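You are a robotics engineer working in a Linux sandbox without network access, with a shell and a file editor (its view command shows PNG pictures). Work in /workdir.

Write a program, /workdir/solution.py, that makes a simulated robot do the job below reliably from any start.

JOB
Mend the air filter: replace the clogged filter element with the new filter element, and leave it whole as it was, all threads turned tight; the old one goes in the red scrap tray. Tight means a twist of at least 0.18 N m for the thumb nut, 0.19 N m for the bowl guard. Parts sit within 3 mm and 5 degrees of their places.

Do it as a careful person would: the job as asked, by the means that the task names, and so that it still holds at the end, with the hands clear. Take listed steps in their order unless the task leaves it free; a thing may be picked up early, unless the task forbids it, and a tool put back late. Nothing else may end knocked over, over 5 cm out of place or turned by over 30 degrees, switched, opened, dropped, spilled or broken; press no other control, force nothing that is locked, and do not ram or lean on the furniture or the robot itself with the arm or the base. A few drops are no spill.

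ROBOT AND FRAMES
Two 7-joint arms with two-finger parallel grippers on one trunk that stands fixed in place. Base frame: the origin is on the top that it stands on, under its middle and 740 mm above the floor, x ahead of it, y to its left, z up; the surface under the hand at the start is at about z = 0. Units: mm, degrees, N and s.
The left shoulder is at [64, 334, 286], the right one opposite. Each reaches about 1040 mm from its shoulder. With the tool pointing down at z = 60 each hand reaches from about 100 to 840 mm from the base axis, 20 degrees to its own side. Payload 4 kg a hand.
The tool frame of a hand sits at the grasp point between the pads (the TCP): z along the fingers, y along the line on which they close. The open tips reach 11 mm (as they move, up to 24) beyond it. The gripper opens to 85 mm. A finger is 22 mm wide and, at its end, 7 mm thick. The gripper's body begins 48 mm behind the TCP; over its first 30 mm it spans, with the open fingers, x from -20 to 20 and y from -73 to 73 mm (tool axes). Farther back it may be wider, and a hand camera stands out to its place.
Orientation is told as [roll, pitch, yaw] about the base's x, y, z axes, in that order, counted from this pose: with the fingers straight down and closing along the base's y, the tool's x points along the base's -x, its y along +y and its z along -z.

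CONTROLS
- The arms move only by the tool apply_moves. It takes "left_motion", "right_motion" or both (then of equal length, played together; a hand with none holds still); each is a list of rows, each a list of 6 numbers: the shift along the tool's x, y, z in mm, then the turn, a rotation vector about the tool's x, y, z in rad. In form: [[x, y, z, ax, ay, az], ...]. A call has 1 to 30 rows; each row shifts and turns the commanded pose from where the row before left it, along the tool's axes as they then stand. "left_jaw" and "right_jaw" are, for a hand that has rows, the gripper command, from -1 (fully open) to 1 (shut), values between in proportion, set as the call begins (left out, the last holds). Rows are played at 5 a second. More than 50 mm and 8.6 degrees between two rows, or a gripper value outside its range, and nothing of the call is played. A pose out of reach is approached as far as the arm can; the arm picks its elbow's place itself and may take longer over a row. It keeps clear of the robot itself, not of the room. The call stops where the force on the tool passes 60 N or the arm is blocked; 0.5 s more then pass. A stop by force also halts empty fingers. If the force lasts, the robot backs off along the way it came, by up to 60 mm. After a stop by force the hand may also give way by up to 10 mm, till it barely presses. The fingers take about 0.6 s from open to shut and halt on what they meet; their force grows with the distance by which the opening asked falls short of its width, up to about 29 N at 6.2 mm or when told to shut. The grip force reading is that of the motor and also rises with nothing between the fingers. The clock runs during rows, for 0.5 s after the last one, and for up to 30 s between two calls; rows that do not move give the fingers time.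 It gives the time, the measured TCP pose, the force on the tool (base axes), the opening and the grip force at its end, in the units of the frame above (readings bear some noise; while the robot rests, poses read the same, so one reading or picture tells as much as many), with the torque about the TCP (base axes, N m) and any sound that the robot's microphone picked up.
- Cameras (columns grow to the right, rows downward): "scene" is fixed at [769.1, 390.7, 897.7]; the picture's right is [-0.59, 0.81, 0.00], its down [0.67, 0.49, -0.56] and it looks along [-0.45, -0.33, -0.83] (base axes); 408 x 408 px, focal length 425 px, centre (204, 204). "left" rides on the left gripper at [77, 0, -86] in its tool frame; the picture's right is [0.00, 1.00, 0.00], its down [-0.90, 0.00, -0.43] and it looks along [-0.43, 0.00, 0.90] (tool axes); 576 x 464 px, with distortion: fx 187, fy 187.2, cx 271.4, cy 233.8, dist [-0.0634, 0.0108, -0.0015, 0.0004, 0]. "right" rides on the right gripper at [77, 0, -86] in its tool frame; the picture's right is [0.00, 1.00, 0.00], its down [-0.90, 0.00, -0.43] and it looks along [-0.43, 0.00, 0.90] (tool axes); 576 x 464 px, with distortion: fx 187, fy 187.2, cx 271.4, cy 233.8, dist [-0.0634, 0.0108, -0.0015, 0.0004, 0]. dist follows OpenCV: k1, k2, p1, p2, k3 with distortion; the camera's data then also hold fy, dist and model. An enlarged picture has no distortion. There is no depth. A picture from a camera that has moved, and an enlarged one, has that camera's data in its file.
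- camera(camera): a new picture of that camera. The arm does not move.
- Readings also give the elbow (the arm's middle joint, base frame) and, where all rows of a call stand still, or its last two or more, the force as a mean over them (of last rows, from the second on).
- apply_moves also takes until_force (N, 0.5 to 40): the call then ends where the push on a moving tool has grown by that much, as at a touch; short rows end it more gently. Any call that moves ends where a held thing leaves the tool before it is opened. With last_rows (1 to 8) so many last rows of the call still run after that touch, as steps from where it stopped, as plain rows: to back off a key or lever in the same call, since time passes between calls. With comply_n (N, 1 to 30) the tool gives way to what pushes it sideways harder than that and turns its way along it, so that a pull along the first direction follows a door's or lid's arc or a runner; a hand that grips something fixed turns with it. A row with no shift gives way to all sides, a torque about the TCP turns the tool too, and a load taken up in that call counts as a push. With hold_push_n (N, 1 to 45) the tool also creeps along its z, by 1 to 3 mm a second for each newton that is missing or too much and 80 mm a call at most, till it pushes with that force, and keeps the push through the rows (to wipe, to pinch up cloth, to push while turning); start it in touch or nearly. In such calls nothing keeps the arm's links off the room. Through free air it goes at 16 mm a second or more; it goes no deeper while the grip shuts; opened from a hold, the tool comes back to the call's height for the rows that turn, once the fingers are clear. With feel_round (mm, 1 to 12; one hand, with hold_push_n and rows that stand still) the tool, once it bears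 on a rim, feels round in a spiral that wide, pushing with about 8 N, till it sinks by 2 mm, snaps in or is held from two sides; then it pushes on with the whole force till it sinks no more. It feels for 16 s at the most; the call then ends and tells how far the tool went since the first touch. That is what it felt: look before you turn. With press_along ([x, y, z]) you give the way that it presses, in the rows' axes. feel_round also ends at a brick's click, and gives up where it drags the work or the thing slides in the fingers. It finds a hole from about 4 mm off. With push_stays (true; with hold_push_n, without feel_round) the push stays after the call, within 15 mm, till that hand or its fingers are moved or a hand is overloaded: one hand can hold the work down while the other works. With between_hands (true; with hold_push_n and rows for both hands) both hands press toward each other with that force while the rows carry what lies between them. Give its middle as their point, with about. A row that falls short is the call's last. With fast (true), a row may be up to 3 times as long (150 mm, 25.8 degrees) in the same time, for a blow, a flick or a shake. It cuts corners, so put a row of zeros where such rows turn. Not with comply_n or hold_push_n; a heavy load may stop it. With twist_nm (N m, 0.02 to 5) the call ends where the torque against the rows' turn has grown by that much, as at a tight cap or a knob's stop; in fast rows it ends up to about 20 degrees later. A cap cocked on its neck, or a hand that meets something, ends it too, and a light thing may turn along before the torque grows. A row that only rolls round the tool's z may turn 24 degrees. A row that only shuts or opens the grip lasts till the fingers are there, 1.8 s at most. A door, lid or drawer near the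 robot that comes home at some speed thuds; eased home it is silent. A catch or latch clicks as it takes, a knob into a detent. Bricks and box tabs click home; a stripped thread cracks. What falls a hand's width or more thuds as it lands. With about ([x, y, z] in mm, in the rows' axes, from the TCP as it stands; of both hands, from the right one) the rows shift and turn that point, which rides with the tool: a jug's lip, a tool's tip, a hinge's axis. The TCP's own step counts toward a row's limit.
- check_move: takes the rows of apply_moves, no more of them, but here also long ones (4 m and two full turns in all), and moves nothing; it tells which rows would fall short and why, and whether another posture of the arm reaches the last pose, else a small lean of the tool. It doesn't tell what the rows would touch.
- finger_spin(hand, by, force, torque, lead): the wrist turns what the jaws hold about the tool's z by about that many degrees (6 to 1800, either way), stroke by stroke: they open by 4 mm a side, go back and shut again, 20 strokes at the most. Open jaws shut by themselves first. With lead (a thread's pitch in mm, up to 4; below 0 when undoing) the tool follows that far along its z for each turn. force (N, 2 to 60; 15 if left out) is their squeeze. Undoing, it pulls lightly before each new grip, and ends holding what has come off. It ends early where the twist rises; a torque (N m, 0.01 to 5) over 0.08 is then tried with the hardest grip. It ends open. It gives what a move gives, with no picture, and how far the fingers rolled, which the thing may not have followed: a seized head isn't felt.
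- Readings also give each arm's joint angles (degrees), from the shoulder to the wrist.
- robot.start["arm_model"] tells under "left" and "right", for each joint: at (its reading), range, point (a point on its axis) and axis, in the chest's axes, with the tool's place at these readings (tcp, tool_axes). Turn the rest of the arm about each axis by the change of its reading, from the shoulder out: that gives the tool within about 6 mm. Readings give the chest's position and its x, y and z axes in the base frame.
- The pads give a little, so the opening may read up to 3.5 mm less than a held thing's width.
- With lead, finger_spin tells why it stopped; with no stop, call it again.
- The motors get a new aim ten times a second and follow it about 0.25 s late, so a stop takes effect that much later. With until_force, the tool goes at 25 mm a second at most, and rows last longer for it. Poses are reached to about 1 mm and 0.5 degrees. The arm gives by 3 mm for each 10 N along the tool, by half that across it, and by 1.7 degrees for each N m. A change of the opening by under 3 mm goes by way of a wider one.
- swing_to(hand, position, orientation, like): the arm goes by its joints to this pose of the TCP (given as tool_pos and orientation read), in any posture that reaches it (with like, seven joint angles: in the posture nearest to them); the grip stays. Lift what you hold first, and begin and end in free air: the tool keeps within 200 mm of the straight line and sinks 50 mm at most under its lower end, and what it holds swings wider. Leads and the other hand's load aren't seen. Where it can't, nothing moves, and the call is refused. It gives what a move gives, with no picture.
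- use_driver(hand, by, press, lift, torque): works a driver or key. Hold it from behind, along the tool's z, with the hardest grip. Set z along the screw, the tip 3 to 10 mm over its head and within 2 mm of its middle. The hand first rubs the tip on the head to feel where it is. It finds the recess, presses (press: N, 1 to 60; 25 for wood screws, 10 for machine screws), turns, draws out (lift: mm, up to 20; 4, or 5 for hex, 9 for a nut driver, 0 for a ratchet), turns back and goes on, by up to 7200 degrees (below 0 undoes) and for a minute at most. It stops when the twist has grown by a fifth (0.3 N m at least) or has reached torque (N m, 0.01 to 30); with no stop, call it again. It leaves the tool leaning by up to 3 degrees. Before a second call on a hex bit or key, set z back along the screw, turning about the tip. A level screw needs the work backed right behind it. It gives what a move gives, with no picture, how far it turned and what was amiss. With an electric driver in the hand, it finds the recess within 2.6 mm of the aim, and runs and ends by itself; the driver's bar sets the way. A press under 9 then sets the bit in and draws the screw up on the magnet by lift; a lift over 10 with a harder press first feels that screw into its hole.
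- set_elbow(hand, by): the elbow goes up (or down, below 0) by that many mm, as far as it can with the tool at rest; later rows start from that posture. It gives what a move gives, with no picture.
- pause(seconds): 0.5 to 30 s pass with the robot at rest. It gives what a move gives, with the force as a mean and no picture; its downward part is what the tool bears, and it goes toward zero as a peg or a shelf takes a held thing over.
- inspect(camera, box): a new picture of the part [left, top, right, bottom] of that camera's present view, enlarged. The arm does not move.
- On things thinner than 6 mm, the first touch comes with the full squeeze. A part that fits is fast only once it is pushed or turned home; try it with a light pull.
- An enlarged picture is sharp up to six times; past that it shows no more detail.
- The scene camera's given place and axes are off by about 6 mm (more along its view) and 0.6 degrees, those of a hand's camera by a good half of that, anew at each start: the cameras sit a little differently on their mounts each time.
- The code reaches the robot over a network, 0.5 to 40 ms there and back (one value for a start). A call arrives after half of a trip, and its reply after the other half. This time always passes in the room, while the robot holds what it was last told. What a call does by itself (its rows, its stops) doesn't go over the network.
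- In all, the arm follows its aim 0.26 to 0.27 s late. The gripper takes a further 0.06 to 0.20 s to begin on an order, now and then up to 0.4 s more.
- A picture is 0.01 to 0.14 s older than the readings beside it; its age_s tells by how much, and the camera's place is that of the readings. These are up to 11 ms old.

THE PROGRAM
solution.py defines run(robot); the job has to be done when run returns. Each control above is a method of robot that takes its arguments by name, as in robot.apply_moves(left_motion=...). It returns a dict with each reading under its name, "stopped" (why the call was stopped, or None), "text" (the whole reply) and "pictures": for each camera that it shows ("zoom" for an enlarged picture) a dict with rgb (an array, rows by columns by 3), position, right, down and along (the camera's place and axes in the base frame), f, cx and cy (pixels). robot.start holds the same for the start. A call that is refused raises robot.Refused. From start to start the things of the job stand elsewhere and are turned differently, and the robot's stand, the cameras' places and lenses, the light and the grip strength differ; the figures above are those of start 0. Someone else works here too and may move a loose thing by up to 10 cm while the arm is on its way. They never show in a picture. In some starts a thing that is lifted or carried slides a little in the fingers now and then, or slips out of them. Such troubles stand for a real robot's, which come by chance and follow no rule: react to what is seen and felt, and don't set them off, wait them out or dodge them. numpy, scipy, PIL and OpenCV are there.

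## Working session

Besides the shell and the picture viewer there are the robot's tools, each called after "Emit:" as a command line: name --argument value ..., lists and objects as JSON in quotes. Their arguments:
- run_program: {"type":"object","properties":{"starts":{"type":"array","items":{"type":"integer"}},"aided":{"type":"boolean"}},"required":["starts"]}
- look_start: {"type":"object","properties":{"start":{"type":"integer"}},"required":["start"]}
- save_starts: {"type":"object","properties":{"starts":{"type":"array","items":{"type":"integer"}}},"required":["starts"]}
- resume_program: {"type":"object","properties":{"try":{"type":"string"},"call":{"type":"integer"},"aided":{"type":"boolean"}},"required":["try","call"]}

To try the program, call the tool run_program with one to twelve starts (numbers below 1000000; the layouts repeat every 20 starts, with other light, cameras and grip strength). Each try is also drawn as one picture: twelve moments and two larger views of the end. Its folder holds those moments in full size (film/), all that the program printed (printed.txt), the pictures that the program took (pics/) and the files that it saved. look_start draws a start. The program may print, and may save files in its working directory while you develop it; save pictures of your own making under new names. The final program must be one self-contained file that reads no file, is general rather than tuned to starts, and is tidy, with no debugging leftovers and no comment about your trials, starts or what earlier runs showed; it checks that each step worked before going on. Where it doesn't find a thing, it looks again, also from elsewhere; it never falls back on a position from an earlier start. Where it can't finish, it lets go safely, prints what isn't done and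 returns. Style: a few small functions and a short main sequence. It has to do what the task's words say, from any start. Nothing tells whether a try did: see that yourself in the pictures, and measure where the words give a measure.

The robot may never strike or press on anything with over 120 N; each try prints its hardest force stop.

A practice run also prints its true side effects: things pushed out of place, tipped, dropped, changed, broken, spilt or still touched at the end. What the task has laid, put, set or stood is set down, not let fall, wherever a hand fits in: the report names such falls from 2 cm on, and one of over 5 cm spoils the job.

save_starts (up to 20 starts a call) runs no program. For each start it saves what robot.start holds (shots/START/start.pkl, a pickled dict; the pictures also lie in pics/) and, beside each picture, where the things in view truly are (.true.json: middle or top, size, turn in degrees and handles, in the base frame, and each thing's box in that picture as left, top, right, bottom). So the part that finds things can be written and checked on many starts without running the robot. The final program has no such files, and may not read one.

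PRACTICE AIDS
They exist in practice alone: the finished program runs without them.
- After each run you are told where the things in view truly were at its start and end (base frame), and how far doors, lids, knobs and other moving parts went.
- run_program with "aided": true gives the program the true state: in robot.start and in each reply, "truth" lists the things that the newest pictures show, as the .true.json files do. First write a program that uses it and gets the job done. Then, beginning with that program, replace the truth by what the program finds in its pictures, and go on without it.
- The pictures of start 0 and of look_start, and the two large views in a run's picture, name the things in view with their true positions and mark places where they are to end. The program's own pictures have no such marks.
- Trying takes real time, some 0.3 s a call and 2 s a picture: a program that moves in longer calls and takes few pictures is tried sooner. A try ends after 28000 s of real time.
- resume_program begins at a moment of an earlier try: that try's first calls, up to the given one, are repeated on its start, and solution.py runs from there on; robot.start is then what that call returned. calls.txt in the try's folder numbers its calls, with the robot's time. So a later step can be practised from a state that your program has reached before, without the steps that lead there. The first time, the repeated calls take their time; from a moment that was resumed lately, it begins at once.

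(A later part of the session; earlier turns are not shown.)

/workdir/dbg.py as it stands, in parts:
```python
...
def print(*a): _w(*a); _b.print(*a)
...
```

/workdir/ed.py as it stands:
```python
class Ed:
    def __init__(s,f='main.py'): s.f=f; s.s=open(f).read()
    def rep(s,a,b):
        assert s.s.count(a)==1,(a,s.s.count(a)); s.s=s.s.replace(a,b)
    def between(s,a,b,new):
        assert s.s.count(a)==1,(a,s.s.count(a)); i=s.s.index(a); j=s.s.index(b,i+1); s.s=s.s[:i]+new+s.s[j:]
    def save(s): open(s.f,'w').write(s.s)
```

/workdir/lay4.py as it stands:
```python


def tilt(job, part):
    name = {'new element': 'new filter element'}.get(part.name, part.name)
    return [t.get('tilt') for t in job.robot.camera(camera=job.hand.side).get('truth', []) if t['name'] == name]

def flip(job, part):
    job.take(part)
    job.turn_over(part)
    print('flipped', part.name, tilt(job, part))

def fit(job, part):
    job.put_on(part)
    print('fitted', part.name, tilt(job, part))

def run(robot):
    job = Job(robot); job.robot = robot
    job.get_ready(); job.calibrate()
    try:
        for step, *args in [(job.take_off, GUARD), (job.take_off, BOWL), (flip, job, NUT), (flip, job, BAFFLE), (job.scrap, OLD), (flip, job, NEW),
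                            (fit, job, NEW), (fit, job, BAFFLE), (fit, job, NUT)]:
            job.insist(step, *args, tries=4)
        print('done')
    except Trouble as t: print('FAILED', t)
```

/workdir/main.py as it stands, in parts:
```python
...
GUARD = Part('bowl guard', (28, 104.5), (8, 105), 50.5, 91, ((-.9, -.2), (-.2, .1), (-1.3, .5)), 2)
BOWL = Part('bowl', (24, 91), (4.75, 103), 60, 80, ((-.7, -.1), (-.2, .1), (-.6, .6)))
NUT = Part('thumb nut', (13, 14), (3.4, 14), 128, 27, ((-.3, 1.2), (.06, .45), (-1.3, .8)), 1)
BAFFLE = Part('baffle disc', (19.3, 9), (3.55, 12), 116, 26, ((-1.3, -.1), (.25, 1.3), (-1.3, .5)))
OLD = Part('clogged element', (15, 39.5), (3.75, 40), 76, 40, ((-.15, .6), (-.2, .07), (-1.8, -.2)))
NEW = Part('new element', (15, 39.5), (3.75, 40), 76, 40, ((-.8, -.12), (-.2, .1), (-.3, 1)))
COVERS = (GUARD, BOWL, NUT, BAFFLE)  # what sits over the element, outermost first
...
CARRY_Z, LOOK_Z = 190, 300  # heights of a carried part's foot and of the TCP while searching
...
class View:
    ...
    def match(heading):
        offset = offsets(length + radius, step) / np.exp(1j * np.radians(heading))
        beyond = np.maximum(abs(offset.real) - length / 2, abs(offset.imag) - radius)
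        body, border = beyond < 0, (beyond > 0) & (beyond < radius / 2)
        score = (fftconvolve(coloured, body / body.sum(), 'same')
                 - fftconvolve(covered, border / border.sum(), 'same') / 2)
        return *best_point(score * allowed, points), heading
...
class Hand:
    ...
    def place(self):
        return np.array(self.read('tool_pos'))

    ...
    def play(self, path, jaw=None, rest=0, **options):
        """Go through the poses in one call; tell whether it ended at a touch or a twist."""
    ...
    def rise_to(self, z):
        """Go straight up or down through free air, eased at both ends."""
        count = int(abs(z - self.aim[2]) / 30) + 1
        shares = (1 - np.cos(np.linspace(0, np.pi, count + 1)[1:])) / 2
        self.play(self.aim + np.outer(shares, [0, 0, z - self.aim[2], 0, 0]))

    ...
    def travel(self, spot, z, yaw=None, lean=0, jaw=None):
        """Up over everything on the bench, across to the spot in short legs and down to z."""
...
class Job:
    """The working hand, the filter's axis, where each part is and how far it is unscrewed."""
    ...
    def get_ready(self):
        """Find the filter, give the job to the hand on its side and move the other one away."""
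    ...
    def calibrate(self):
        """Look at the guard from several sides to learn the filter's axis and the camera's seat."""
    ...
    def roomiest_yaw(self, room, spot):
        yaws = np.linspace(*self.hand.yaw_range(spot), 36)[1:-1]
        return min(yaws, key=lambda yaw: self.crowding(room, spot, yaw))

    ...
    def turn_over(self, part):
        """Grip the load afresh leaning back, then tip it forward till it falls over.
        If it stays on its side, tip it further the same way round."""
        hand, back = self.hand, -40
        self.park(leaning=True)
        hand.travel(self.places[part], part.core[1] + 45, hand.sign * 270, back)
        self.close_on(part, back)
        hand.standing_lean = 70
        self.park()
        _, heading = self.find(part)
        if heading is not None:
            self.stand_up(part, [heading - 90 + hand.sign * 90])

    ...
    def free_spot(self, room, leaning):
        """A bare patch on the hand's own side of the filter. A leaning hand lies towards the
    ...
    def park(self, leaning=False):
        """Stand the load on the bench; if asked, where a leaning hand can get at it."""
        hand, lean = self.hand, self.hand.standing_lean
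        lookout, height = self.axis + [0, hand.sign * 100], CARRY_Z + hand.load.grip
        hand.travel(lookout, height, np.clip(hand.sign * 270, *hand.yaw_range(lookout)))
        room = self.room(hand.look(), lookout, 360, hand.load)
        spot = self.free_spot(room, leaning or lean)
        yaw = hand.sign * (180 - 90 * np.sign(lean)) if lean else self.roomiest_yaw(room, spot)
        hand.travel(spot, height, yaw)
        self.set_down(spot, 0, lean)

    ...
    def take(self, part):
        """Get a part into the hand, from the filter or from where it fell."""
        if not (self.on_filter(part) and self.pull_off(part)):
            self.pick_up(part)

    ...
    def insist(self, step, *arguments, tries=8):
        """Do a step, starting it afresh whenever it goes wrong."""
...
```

```bash
cd /workdir; for s in 106 117; do grep -m1 -B4 "Trouble" runs/040_start$s/log.txt | cut -c1-200; done; grep -h "close_on/grasp\|turn_over/park/set_down/feel_to\|turn_over/close_on/feel" runs/040_start1{06,17}/log.txt | grep turn_over | cut -c1-190; grep -B8 "slipped" runs/040_start117/log.txt | cut -c1-180;  cat /tmp/fk.py | head -60
```

```text
264 624.7 park/set_down/travel/feel_to 30 [680.8, 345.6, 79.7] e [0.8, 0.5, -0.3] [0.1, 0.0, 106.3] j7 84.2 F [-0.5, 0.0, -0.1] M 0.0 el 528.6 gf 35.8 op 29.5  
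265 627.5 turn_over/park/set_down/feel_to 16 [680.6, 344.8, 39.1] e [0.6, -0.3, 27.1] [0.1, 0.0, 106.3] j7 84.4 F [-0.6, 0.0, 0.9] M 0.01 el 509.0 gf 35.8 op 29.5 the force on the tool changed by as m
266 628.7 turn_over/park/set_down/release 1 [680.3, 345.5, 39.5] e [0.3, 0.4, 0.4] [0.1, 0.0, 106.3] j7 84.4 F [0.05, 0.15, 0.17] M 0.0 el 511.0 gf 0.1 op 54.4  
267 630.4 turn_over/park/set_down/rise_to 6 [679.2, 344.7, 216.0] e [-0.8, -0.4, 1.0] [0.1, 0.0, 106.3] j7 81.8 F [0.4, -0.3, -0.5] M -0.01 el 569.1 gf 0.0 op 54.4  
Trouble: it found no way there; nothing moved.
249 635.2 park/set_down/travel/feel_to 30 [679.4, -325.0, 79.2] e [-0.6, -0.1, -0.8] [0.0, 0.1, -111.4] j7 76.0 F [-0.3, -0.5, -0.1] M 0.0 el 530.5 gf 38.7 op 29.2  
250 638.1 turn_over/park/set_down/feel_to 16 [680.1, -325.7, 39.8] e [0.1, -0.8, 27.8] [0.0, 0.1, -111.4] j7 76.3 F [0.5, -0.2, 1.2] M 0.01 el 513.5 gf 39.1 op 29.2 the force on the tool changed by as
251 639.3 turn_over/park/set_down/release 1 [680.0, -325.6, 39.7] e [0.0, -0.7, -0.1] [0.0, 0.1, -111.4] j7 76.3 F [0.1, 0.04, 0.28] M 0.0 el 513.5 gf 0.0 op 54.0  
252 641.1 turn_over/park/set_down/rise_to 6 [678.4, -325.2, 215.9] e [-1.6, -0.3, 0.9] [0.1, 0.1, -111.4] j7 73.5 F [0.5, 0.8, -0.6] M 0.0 el 573.6 gf 0.1 op 54.0  
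Trouble: it found no way there; nothing moved.
134 299.0 turn_over/park/set_down/feel_to 13 [619.9, 284.8, 28.1] e [-0.1, -0.3, 16.1] [-0.1, -0.1, -138.5] j7 -31.3 F [-0.1, -0.1, 0.1] M 0.02 el 539.3 gf 35.7 op 26.7 the force on the tool
140 314.4 flip/turn_over/close_on/feel_to 7 [619.3, 290.5, 30.1] e [-0.6, -0.7, 0.1] [-0.2, -39.9, -89.8] j7 -52.4 F [0.6, -0.2, -0.4] M 0.03 el 493.6 gf 0.0 op 49.5  
142 316.8 flip/turn_over/close_on/grasp 1 [620.6, 290.5, 28.6] e [0.3, -1.2, -0.6] [-0.2, -39.9, -89.7] j7 -52.5 F [-0.22, 0.21, 0.05] M -0.01 el 492.5 gf 35.3 op 26.9  
153 348.8 turn_over/park/set_down/feel_to 13 [620.5, 286.7, 21.1] e [0.5, 1.6, 9.1] [0.1, 70.0, 90.2] j7 138.3 F [-0.7, 0.4, -0.4] M 0.0 el 358.6 gf 35.7 op 26.9 the force on the tool change
196 472.5 turn_over/park/set_down/feel_to 13 [560.2, 344.3, 26.1] e [0.2, -0.8, 14.1] [0.0, -0.2, -175.1] j7 0.2 F [0.4, -0.5, 0.7] M -0.02 el 581.2 gf 35.2 op 39.0 the force on the tool cha
202 488.7 flip/turn_over/close_on/feel_to 7 [559.3, 352.0, 28.8] e [-0.9, 1.3, -0.2] [0.1, -40.1, -90.0] j7 -43.5 F [-0.3, 0.3, -0.3] M 0.01 el 512.0 gf 0.0 op 62.9  
207 493.3 flip/turn_over/close_on/grasp 1 [559.9, 351.0, 28.0] e [-0.2, 0.9, 0.2] [0.2, -40.0, -90.1] j7 -43.5 F [0.04, 0.16, 0.12] M 0.0 el 508.8 gf 35.9 op 38.8  
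218 526.0 turn_over/park/set_down/feel_to 13 [560.2, 344.1, 18.0] e [0.2, -1.0, 6.0] [-0.2, 70.1, 89.8] j7 145.8 F [0.0, -0.2, 0.6] M -0.03 el 377.7 gf 35.4 op 38.8 the force on the tool cha
265 627.5 turn_over/park/set_down/feel_to 16 [680.6, 344.8, 39.1] e [0.6, -0.3, 27.1] [0.1, 0.0, 106.3] j7 84.4 F [-0.6, 0.0, 0.9] M 0.01 el 509.0 gf 35.8 op 29.5 the force on the tool chang
284 685.2 turn_over/park/set_down/feel_to 16 [679.6, 344.9, 40.4] e [-0.4, -0.2, 28.4] [-0.1, 0.0, 105.9] j7 85.1 F [-0.4, 0.4, 0.3] M 0.01 el 511.3 gf 35.1 op 29.6 the force on the tool cha
303 742.4 turn_over/park/set_down/feel_to 16 [680.7, 344.8, 40.5] e [0.7, -0.3, 28.5] [0.0, 0.1, 105.9] j7 85.5 F [-0.1, -0.2, 0.5] M 0.03 el 509.2 gf 35.3 op 29.9 the force on the tool chan
323 800.3 turn_over/park/set_down/feel_to 16 [680.1, 344.6, 40.4] e [0.1, -0.5, 28.4] [0.1, 0.1, 105.9] j7 84.8 F [-0.6, 0.2, 0.9] M 0.05 el 511.3 gf 35.6 op 29.7 the force on the tool chang
131 303.5 turn_over/park/set_down/feel_to 13 [600.2, -245.1, 27.7] e [0.2, -0.2, 15.7] [0.2, -0.1, 107.3] j7 -68.9 F [0.0, 0.3, 1.5] M -0.04 el 553.7 gf 38.6 op 27.4 the force on the tool ch
137 319.1 flip/turn_over/close_on/feel_to 7 [599.5, -249.9, 29.6] e [-0.7, 1.6, -0.4] [0.2, -40.1, 90.0] j7 -57.8 F [-0.2, 0.2, 1.1] M 0.02 el 500.5 gf 0.0 op 50.4  
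139 321.0 flip/turn_over/close_on/grasp 1 [600.1, -251.2, 29.4] e [-0.6, 1.5, -0.2] [0.2, -40.0, 90.0] j7 -57.8 F [0.52, -0.41, 0.0] M -0.02 el 498.0 gf 39.0 op 26.2  
150 353.6 turn_over/park/set_down/feel_to 13 [599.9, -247.3, 21.0] e [-0.1, -2.4, 9.0] [0.3, 69.8, -89.6] j7 140.7 F [0.0, 0.1, 0.0] M 0.02 el 373.9 gf 38.6 op 26.2 the force on the tool cha
191 479.2 turn_over/park/set_down/feel_to 13 [550.5, -335.3, 27.4] e [0.5, -0.4, 15.4] [0.1, -0.2, -169.4] j7 14.2 F [-0.2, -0.3, 0.0] M 0.01 el 584.9 gf 35.1 op 37.7 the force on the tool c
197 496.2 flip/turn_over/close_on/feel_to 7 [552.1, -342.9, 29.4] e [1.6, -1.2, 0.4] [0.2, -40.1, 89.9] j7 -43.1 F [-0.6, 0.9, 0.5] M 0.01 el 517.5 gf 0.1 op 62.8  
199 498.7 flip/turn_over/close_on/grasp 1 [550.4, -341.5, 28.1] e [1.0, -0.6, 0.1] [0.2, -40.1, 89.9] j7 -43.0 F [-0.02, -0.02, -0.16] M -0.02 el 515.1 gf 39.0 op 39.1  
210 532.3 turn_over/park/set_down/feel_to 13 [549.9, -334.6, 18.1] e [-0.1, 0.3, 6.1] [0.1, 70.1, -89.9] j7 145.7 F [-0.7, -0.8, 1.6] M -0.03 el 384.1 gf 38.8 op 39.1 the force on the tool c
250 638.1 turn_over/park/set_down/feel_to 16 [680.1, -325.7, 39.8] e [0.1, -0.8, 27.8] [0.0, 0.1, -111.4] j7 76.3 F [0.5, -0.2, 1.2] M 0.01 el 513.5 gf 39.1 op 29.2 the force on the tool cha
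309 820.3 turn_over/park/set_down/feel_to 16 [679.9, -324.8, 39.9] e [-0.1, 0.1, 27.9] [-0.1, 0.0, -111.4] j7 75.7 F [-0.1, -0.6, 1.4] M 0.02 el 515.0 gf 39.3 op 30.1 the force on the tool c
330 878.4 turn_over/park/set_down/feel_to 16 [680.4, -324.9, 40.0] e [0.4, -0.0, 28.0] [-0.1, 0.0, -111.3] j7 76.3 F [0.5, -0.3, 0.5] M 0.01 el 509.4 gf 38.6 op 29.5 the force on the tool ch
262 661.8 take/pick_up/close_on/grasp 1 [680.0, -326.1, 40.5] e [0.3, -0.2, -0.2] [-0.1, -0.1, -111.3] j7 76.1 F [0.19, 0.11, 0.05] M 0.0 el 513.6 gf 39.1 op 29.5  
263 664.0 turn_over/park/travel/rise_to 7 [678.7, -324.6, 228.9] e [-1.0, 1.3, -1.1] [-0.2, -0.1, -111.3] j7 73.8 F [0.4, -0.5, 0.2] M 0.01 el 574.4 gf 38.7 op 29.5  
264 669.3 swing_to flip/turn_over/park/travel/swing [535.2, -255.2, 229.7] [0.1, 0.0, 169.5] [12.8, 26.9, 6.1, 85.9, -2.9, 67.3, -16.8] op 29.5 
265 674.8 swing_to flip/turn_over/park/travel/swing [390.5, -184.2, 230.0] [0.1, 0.1, 90.1] [32.4, 12.2, 10.6, 108.1, -2.5, 60.1, -110.7] op 28.7 
266 camera flip/turn_over/park/look real 966
267 680.4 swing_to flip/turn_over/park/travel/swing [535.8, -254.7, 229.4] [0.2, -0.2, 169.3] [12.3, 27.2, 5.2, 85.5, -2.4, 67.6, -17.5] op 28.7 
268 685.7 swing_to flip/turn_over/park/travel/swing [680.0, -324.4, 229.4] [-0.2, 0.2, -111.6] [5.9, 47.1, 14.6, 49.6, -10.9, 84.5, 73.6] op 28.7 
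269 690.1 park/set_down/travel/feel_to 30 [680.4, -324.3, 140.9] e [0.4, 0.6, 60.9] [-0.1, 0.2, -111.6] j7 74.4 F [1.1, -0.4, -0.8] M 0.0 el 555.1 gf 31.5 op 0.0 the held thing lef
Trouble: the new element slipped out of the fingers.
import pickle,numpy as np
from scipy.spatial.transform import Rotation as R
from scipy.optimize import least_squares
m=pickle.load(open('/workdir/shots/0/start.pkl','rb'))['arm_model']['left']
def fk(q):
    p=np.array(m['tcp']);A=np.array(m['tool_axes']).T
    for i in reversed(range(7)):
        r=R.from_rotvec(np.radians(q[i]-m['at'][i])*np.array(m['axis'][i]));c=np.array(m['point'][i])
        p=r.apply(p-c)+c;A=r.as_matrix()@A
    return p+[0,0,285.8],A
D=np.diag([-1.,1,-1])
def ik(x,y,z,w,j3=0):
    b=np.degrees(np.arctan2(y-334,x-64));T=R.from_euler('z',b+180-w,degrees=True).as_matrix()@D
    def f(q):
        p,A=fk(q);return [*(p-[x,y,z]),*(300*R.from_matrix(T.T@A).as_rotvec()),q[2]-j3]
    s=least_squares(f,[-b,10+abs(j3)/3,j3,100,0,70,w]);return s.x
if __name__=='__main__':
  for a,b,j3 in [((410,85,200,120),(630,170,200,-120),0),((175,85,200,0),(630,170,200,0),0),((125,85,200,0),(360,85,200,0),0),((410,85,200,120),(410,185,200,-120),30),((410,85,200,120),(410,185,200,-120),100),((410,85,200,120),(250,185,300,-120),100),((250,185,300,0),(500,185,200,-120),0),((250,185,200,0),(400,185,200,-120),0)]:
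    qa,qb=ik(*a,j3),ik(*b);t=np.linspace(0,1,21);P=np.array([fk(qa+(qb-qa)*s)[0] for s in t]);tilt=max(np.degrees(np.arccos(-fk(qa+(qb-qa)*s)[1][2,2].clip(-1,1))) for s in t)
    d=P[-1,:2]-P[0,:2];n=np.array([-d[1],d[0]])/np.linalg.norm(d)
    print(a,b,j3,qa.round(),qb.round(),'zmin %.0f zmax %.0f side %.0f tilt %.0f'%(P[:,2].min(),P[:,2].max(),abs((P[:,:2]-P[0,:2])@n).max(),tilt))
  for r in (200,215,230,245,260): print(r,ik(64+r*.7,334-r*.714,26,0).round(),ik(64+r*.7,334-r*.714,40,0).round())
  for r in (650,680,700,720): print(r,ik(64+r*.7,334-r*.714,26,0).round(),ik(64+r*.7,334-r*.714,266,0).round())
```

```bash
cd /workdir; python - <<'E'
import glob,re,json,numpy as np
out=set()
for f in glob.glob('runs/0[234]*/log.txt'):
    for l in open(f):
        m=re.match(r'\d+ \S+ swing_to \S+ (\[.*?\]) (\[.*?\]) (\[.*?\])',l)
        if m:
            p,o,q=map(json.loads,m.groups())
            if o[1]>65: out.add((round(np.hypot(p[0]-64,abs(p[1])+291-334)),round(p[0],-1),round(abs(p[1]),-1),round(q[3])))
print(sorted(out)[::-1][:8])
E
python - <<'E'
import sys; sys.path.insert(0,'/workdir')
from ed import Ed
e=Ed('/workdir/main.py')
e.rep('''        hand.travel(self.places[part], part.core[1] + 45, hand.sign * 270, back)
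''','''        hand.travel(self.places[part], part.core[1] + 45, lean=back)
''')
e.rep('''        spot = self.free_spot(room, leaning or lean)
        yaw = hand.sign * (180 - 90 * np.sign(lean)) if lean else self.roomiest_yaw(room, spot)
''','''        spot = self.free_spot(room, leaning or lean)
        sideways = hand.sign * (90 if lean > 0 else 270)
        yaw = sideways if leaning or lean else self.roomiest_yaw(room, spot)
''')
e.save()
E
cat main.py lay4.py dbg.py > solution.py
```

```text
[(678, 680.0, 320.0, 42), (659, 650.0, 350.0, 136), (639, 670.0, 250.0, 58), (628, 670.0, 210.0, 60), (627, 670.0, 200.0, 61), (606, 620.0, 280.0, 68), (604, 640.0, 230.0, 67), (598, 630.0, 240.0, 68)]
```

Emit:
run_program --starts '[117,106,102,109]' --aided true

```text
start 117: the program ran to its end; ended at 729 s after 300 calls; force stops 0; side effects: none; picture: runs/041_start117/film.png
truly, at the start (base frame, mm): new filter element middle [312.0, 10.0, 20.0], turned 176.0 degrees; clear filter bowl middle [390.0, -85.0, 112.0], turned 0.0 degrees; bowl guard middle [390.0, -85.0, 103.0], turned 0.0 degrees; clogged filter element middle [390.0, -85.0, 96.0], turned 0.0 degrees; scrap top [625.0, -85.0, 4.0], turned 0.0 degrees; air filter leaflet middle [527.0, 242.0, 133.0], turned 7.0 degrees
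truly, at the end (base frame, mm): swirl ring middle [390.0, -85.0, 71.0], turned 0.0 degrees; new filter element middle [312.0, 10.0, 20.0], turned 176.0 degrees; baffle disc middle [390.0, -85.0, 122.0], turned 0.0 degrees; clear filter bowl middle [330.0, -225.0, 52.0], turned 34.0 degrees; thumb nut middle [611.0, -299.0, 7.0], turned -135.0 degrees; bowl guard middle [450.0, -225.0, 52.0], turned 174.0 degrees; clogged filter element middle [390.0, -85.0, 96.0], turned 0.0 degrees; scrap top [625.0, -85.0, 4.0], turned 0.0 degrees; red scrap tray middle [625.0, -85.0, 18.0], turned 0.0 degrees; air filter leaflet middle [527.0, 242.0, 133.0], turned 7.0 degrees
Trouble: the thumb nut slipped out of the fingers.
Trouble: the thumb nut slipped out of the fingers.
Trouble: the thumb nut slipped out of the fingers.
Trouble: the thumb nut slipped out of the fingers.
FAILED the thumb nut slipped out of the fingers

start 106: the program ran to its end; ended at 1478 s after 618 calls; force stops 0; side effects: none; picture: runs/041_start106/film.png
truly, at the start (base frame, mm): swirl ring middle [410.0, 85.0, 71.0], turned 180.0 degrees; new filter element middle [630.0, 171.0, 20.0], turned -171.0 degrees; clear filter bowl middle [410.0, 85.0, 112.0], turned 180.0 degrees; bowl guard middle [410.0, 85.0, 103.0], turned 180.0 degrees; clogged filter element middle [410.0, 85.0, 96.0], turned 180.0 degrees; scrap top [175.0, 85.0, 4.0], turned 180.0 degrees; air filter leaflet middle [436.0, -215.0, 133.0], turned 164.0 degrees
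truly, at the end (base frame, mm): swirl ring middle [410.0, 84.0, 71.0], turned 180.0 degrees; new filter element middle [411.0, 84.0, 96.0], turned 122.0 degrees; baffle disc middle [410.0, 85.0, 122.0], turned -166.0 degrees; clear filter bowl middle [340.0, 226.0, 52.0], turned -157.0 degrees; thumb nut middle [410.0, 85.0, 135.0], turned 53.0 degrees; bowl guard middle [470.0, 225.0, 52.0], turned -165.0 degrees; clogged filter element middle [177.0, 85.0, 24.0], turned 115.0 degrees; scrap top [175.0, 85.0, 4.0], turned 180.0 degrees; red scrap tray middle [175.0, 85.0, 18.0], turned 180.0 degrees; air filter leaflet middle [436.0, -215.0, 133.0], turned 164.0 degrees
flipped thumb nut [180]
flipped baffle disc [180]
flipped new element [180]
Trouble: the new element lay upside down and was turned over.
fitted new element [0]
Trouble: the baffle disc lay upside down and was turned over.
fitted baffle disc [0]
Trouble: the thumb nut slid over its thread and was turned over.
fitted thumb nut [0]
done

start 102: the program ran to its end; ended at 1501 s after 643 calls; force stops 0; side effects: none; picture: runs/041_start102/film.png
truly, at the start (base frame, mm): swirl ring middle [460.0, 85.0, 71.0], turned 180.0 degrees; new filter element middle [753.0, 27.0, 20.0], turned -36.0 degrees; clear filter bowl middle [460.0, 85.0, 112.0], turned 180.0 degrees; bowl guard middle [460.0, 85.0, 103.0], turned 180.0 degrees; clogged filter element middle [460.0, 85.0, 96.0], turned 180.0 degrees; scrap top [225.0, 85.0, 4.0], turned 180.0 degrees; air filter leaflet middle [471.0, -215.0, 133.0], turned 164.0 degrees; red scrap tray middle [225.0, 85.0, 18.0], turned 180.0 degrees
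truly, at the end (base frame, mm): swirl ring middle [460.0, 85.0, 71.0], turned 180.0 degrees; new filter element middle [460.0, 85.0, 96.0], turned -45.0 degrees; baffle disc middle [459.0, 85.0, 122.0], turned -75.0 degrees; clear filter bowl middle [390.0, 225.0, 52.0], turned 147.0 degrees; thumb nut middle [460.0, 85.0, 135.0], turned -163.0 degrees; bowl guard middle [520.0, 225.0, 52.0], turned -76.0 degrees; clogged filter element middle [227.0, 85.0, 24.0], turned 123.0 degrees; scrap top [225.0, 85.0, 4.0], turned 180.0 degrees; red scrap tray middle [225.0, 85.0, 18.0], turned 180.0 degrees; air filter leaflet middle [471.0, -215.0, 133.0], turned 164.0 degrees
flipped thumb nut [180]
flipped baffle disc [180]
flipped new element [180]
Trouble: the new element is no longer where it was.
Trouble: the new element lay upside down and was turned over.
fitted new element [0]
Trouble: the baffle disc lay upside down and was turned over.
fitted baffle disc [0]
Trouble: the thumb nut slid over its thread and was turned over.
fitted thumb nut [0]
done

start 109: the program ran to its end; ended at 1582 s after 669 calls; force stops 0; side effects: none; picture: runs/041_start109/film.png
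truly, at the start (base frame, mm): swirl ring middle [390.0, -85.0, 71.0], turned 0.0 degrees; new filter element middle [346.0, -211.0, 20.0], turned 102.0 degrees; clear filter bowl middle [390.0, -85.0, 112.0], turned 0.0 degrees; bowl guard middle [390.0, -85.0, 103.0], turned 0.0 degrees; clogged filter element middle [390.0, -85.0, 96.0], turned 0.0 degrees; scrap top [625.0, -85.0, 4.0], turned 0.0 degrees; air filter leaflet middle [475.0, 122.0, 133.0], turned 1.0 degrees; red scrap tray middle [625.0, -85.0, 18.0], turned 0.0 degrees
truly, at the end (base frame, mm): swirl ring middle [390.0, -85.0, 71.0], turned 0.0 degrees; new filter element middle [390.0, -85.0, 96.0], turned -34.0 degrees; baffle disc middle [390.0, -86.0, 122.0], turned -75.0 degrees; clear filter bowl middle [230.0, -95.0, 52.0], turned -121.0 degrees; thumb nut middle [390.0, -85.0, 135.0], turned -29.0 degrees; bowl guard middle [461.0, -224.0, 52.0], turned -170.0 degrees; clogged filter element middle [626.0, -84.0, 24.0], turned 22.0 degrees; scrap top [625.0, -85.0, 4.0], turned 0.0 degrees; air filter leaflet middle [475.0, 122.0, 133.0], turned 1.0 degrees; red scrap tray middle [625.0, -85.0, 18.0], turned 0.0 degrees
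flipped thumb nut [180]
flipped baffle disc [180]
Trouble: the new element is no longer where it was.
flipped new element [180]
Trouble: the new element lay upside down and was turned over.
fitted new element [0]
Trouble: the baffle disc lay upside down and was turned over.
fitted baffle disc [0]
Trouble: the thumb nut slid over its thread and was turned over.
fitted thumb nut [0]
done
```

```bash
cd /workdir; grep -B4 "slipped" runs/041_start117/log.txt | cut -c1-230 | sed 's/ e \[[^]]*\]//; s/ F \[[^]]*\]//'
```

```text
127 camera flip/turn_over/park/look real 440
128 299.4 swing_to flip/turn_over/park/travel/swing [500.4, -209.9, 216.0] [0.2, -0.2, 90.2] [19.0, 24.7, 5.9, 92.2, -3.0, 63.3, -102.2] op 26.9 
129 301.1 swing_to flip/turn_over/park/travel/swing [609.8, -234.7, 216.5] [0.1, -0.3, 89.8] [21.4, 38.5, 22.5, 70.0, -14.6, 74.2, -89.5] op 26.9 
130 305.1 park/set_down/travel/feel_to 30 [609.3, -235.2, 136.7] [0.0, -0.3, 89.8] j7 -87.7 M 0.02 el 593.6 gf 25.6 op 0.0 the held thing left the tool; the commanded pose is now the measured
Trouble: the thumb nut slipped out of the fingers.
--
183 432.0 swing_to flip/turn_over/stand_up/travel/swing [611.1, -207.0, 215.4] [0.1, -0.2, -95.0] [16.5, 38.6, 7.5, 68.1, -4.7, 73.6, 75.8] op 45.6 
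184 440.1 turn_over/stand_up/travel/feel_to 30 [610.1, -206.6, 25.9] [0.0, -0.2, -95.0] j7 77.1 M -0.03 el 547.6 gf 0.1 op 45.6  
185 441.8 flip/turn_over/stand_up/grasp 1 [610.9, -206.7, 26.1] [0.1, -0.2, -95.0] j7 77.1 M -0.01 el 544.5 gf 38.8 op 26.5  
186 443.8 stand_up/park/travel/rise_to 7 [610.9, -207.7, 207.8] [0.3, -0.1, -95.0] j7 76.0 M -0.03 el 613.4 gf 29.7 op 0.0 the held thing left the tool; the commanded pose is now the measured 
Trouble: the thumb nut slipped out of the fingers.
--
241 570.1 swing_to flip/turn_over/stand_up/travel/swing [608.2, -206.8, 214.6] [0.1, 0.1, -90.1] [18.4, 38.3, 11.3, 69.1, -7.3, 73.2, 82.5] op 46.2 
242 578.2 turn_over/stand_up/travel/feel_to 30 [608.7, -207.4, 26.2] [0.1, 0.0, -90.1] j7 85.6 M -0.01 el 543.8 gf 0.0 op 46.2  
243 579.8 flip/turn_over/stand_up/grasp 1 [608.6, -207.3, 26.2] [0.1, 0.0, -90.1] j7 85.6 M 0.01 el 543.8 gf 38.4 op 27.3  
244 581.8 stand_up/park/travel/rise_to 7 [608.3, -207.9, 211.1] [0.3, 0.1, -90.2] j7 83.0 M -0.04 el 617.4 gf 31.1 op 0.0 the held thing left the tool; the commanded pose is now the measured o
Trouble: the thumb nut slipped out of the fingers.
--
296 723.0 swing_to flip/turn_over/park/travel/swing [609.9, -235.1, 216.6] [0.0, 0.0, -90.0] [19.1, 38.2, 18.0, 69.8, -11.5, 73.8, 88.5] op 27.0 
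297 724.7 swing_to turn_over/park/set_down/travel/swing [609.7, -234.6, 217.2] [0.1, 23.2, -90.0] [-2.9, 37.8, 0.1, 73.9, -24.6, 71.1, 101.6] op 27.0 
298 726.4 swing_to turn_over/park/set_down/travel/swing [610.3, -235.3, 216.6] [0.0, 46.8, -90.2] [-24.1, 46.1, -20.0, 75.6, -33.7, 71.7, 112.9] op 27.0 
299 727.9 swing_to turn_over/park/set_down/travel/swing [609.5, -235.2, 217.0] [-0.1, 70.1, -90.0] [-31.3, 57.7, -22.9, 74.9, -47.7, 80.3, 126.8] op 0.0 
Trouble: the thumb nut slipped out of the fingers.
300 728.6 recover/rise_to 1 [609.8, -235.1, 216.8] [-0.1, 70.1, -90.0] j7 126.7 M -0.03 el 512.3 gf 31.5 op 0.0 the held thing left the tool; the commanded pose is now the measured one 
FAILED the thumb nut slipped out of the fingers
```

```bash
cd /workdir; grep -l "clogged element slipped" runs/*/printed.txt; for f in $(grep -l "clogged element slipped" runs/*/printed.txt); do echo $f; head -c 900 $f; echo; done; ls runs/031_start85; grep -c "" runs/031_start85/printed.txt
```

```text
runs/031_start83/printed.txt
runs/031_start85/printed.txt
runs/031_start86/printed.txt
runs/031_start83/printed.txt
staged drop of bowl guard at [ 388. -188.  282.]
Trouble: the bowl guard slipped out of the fingers.
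staged drop of clogged element at [443. -96. 230.]
Trouble: the clogged element slipped out of the fingers.
staged drop of new element at [238. -49. 231.]
Trouble: the new element slipped out of the fingers.
The filter is mended.

runs/031_start85/printed.txt
staged drop of baffle disc at [ 389. -166.  216.]
Trouble: the baffle disc slipped out of the fingers.
staged drop of clogged element at [ 489. -105.  230.]
Trouble: the clogged element slipped out of the fingers.
Trouble: the clogged element is not to be seen.
Trouble: the clogged element is not to be seen.
Trouble: the clogged element is not to be seen.
Trouble: the clogged element is not to be seen.
Trouble: the clogged element is not to be seen.
Stopped, as the clogged element is not to be seen. Not done: scrap the clogged element, fit the new element, fit the baffle disc, fit the thumb nut, fit the bowl, fit the bowl guard.

runs/031_start86/printed.txt
staged drop of clogged element at [350.  97. 230.]
Trouble: the clogged element slipped out of the fingers.
Trouble: the clogged element is not to be seen.
Trouble: the clogged element is not to be seen.
Trouble: the clogged element is not to be seen.
Trouble: the clogged element is not to be seen.
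Trouble: the clogged element is not to be seen.
Stopped, as the clogged element is not to be seen. Not done: scrap the clogged element, fit the new element, fit the baffle disc, fit the thumb nut, fit the bowl, fit the bowl guard.

calls.txt
film
film.png
log.txt
pics
printed.txt
solution.py
10
```

```bash
cd /workdir; cp main.py old/main_v8.py; cat > drop2.py <<'E'


NAMES = {'new element': 'new filter element', 'bowl': 'clear filter bowl', 'clogged element': 'clogged filter element'}
def truth(job, part):
    for cam in (job.hand.side, 'scene'):
        for t in job.robot.camera(camera=cam).get('truth', []):
            if t['name'] == NAMES.get(part.name, part.name): return [int(c) for c in t['centre']], t.get('tilt')

def drop(job, part, rng):
    hand = job.hand
    job.take(part)
    spot, top, kind = hand.aim[:2].copy(), CARRY_Z + part.grip, rng.uniform()
    if kind < 0.35:
        hand.rise_to(rng.uniform(part.grip + 60, top))
    else:
        goal = job.axis + [0, hand.sign * 100 * (kind < 0.65)]
        hand.travel(spot + rng.uniform(0.1, 1) * (goal - spot), top)
    at = hand.place.round()
    try: hand.play([], jaw=2 * part.rim[0] + 6, rest=1)
    except Trouble: pass
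    hand.load = None
    hand.rise_to(max(hand.aim[2], 260))
    job.robot.pause(seconds=3)
    print('DROP', part.name, 'at', at, '->', truth(job, part))

def run(robot):
    rng = np.random.default_rng(int(robot.start['pictures']['left']['rgb'].sum()) % 100000)
    job = Job(robot); job.robot = robot
    job.get_ready(); job.calibrate()
    for part in COVERS: job.insist(job.take_off, part)
    job.insist(job.scrap, OLD)
    pool = [NUT, NUT, BAFFLE, BAFFLE, NEW, NEW, GUARD, BOWL]
    for i in rng.permutation(8)[:6]:
        part = pool[i]
        if part not in job.places: continue
        try:
            job.insist(drop, job, part, rng, tries=2)
            job.insist(job.take_off, part, tries=3)
            print('  OK', truth(job, part))
        except Trouble as t:
            print('  LOST', t, truth(job, part)); del job.places[part]
E
cat main.py drop2.py dbg.py > solution.py
```

```text
(no output)
```

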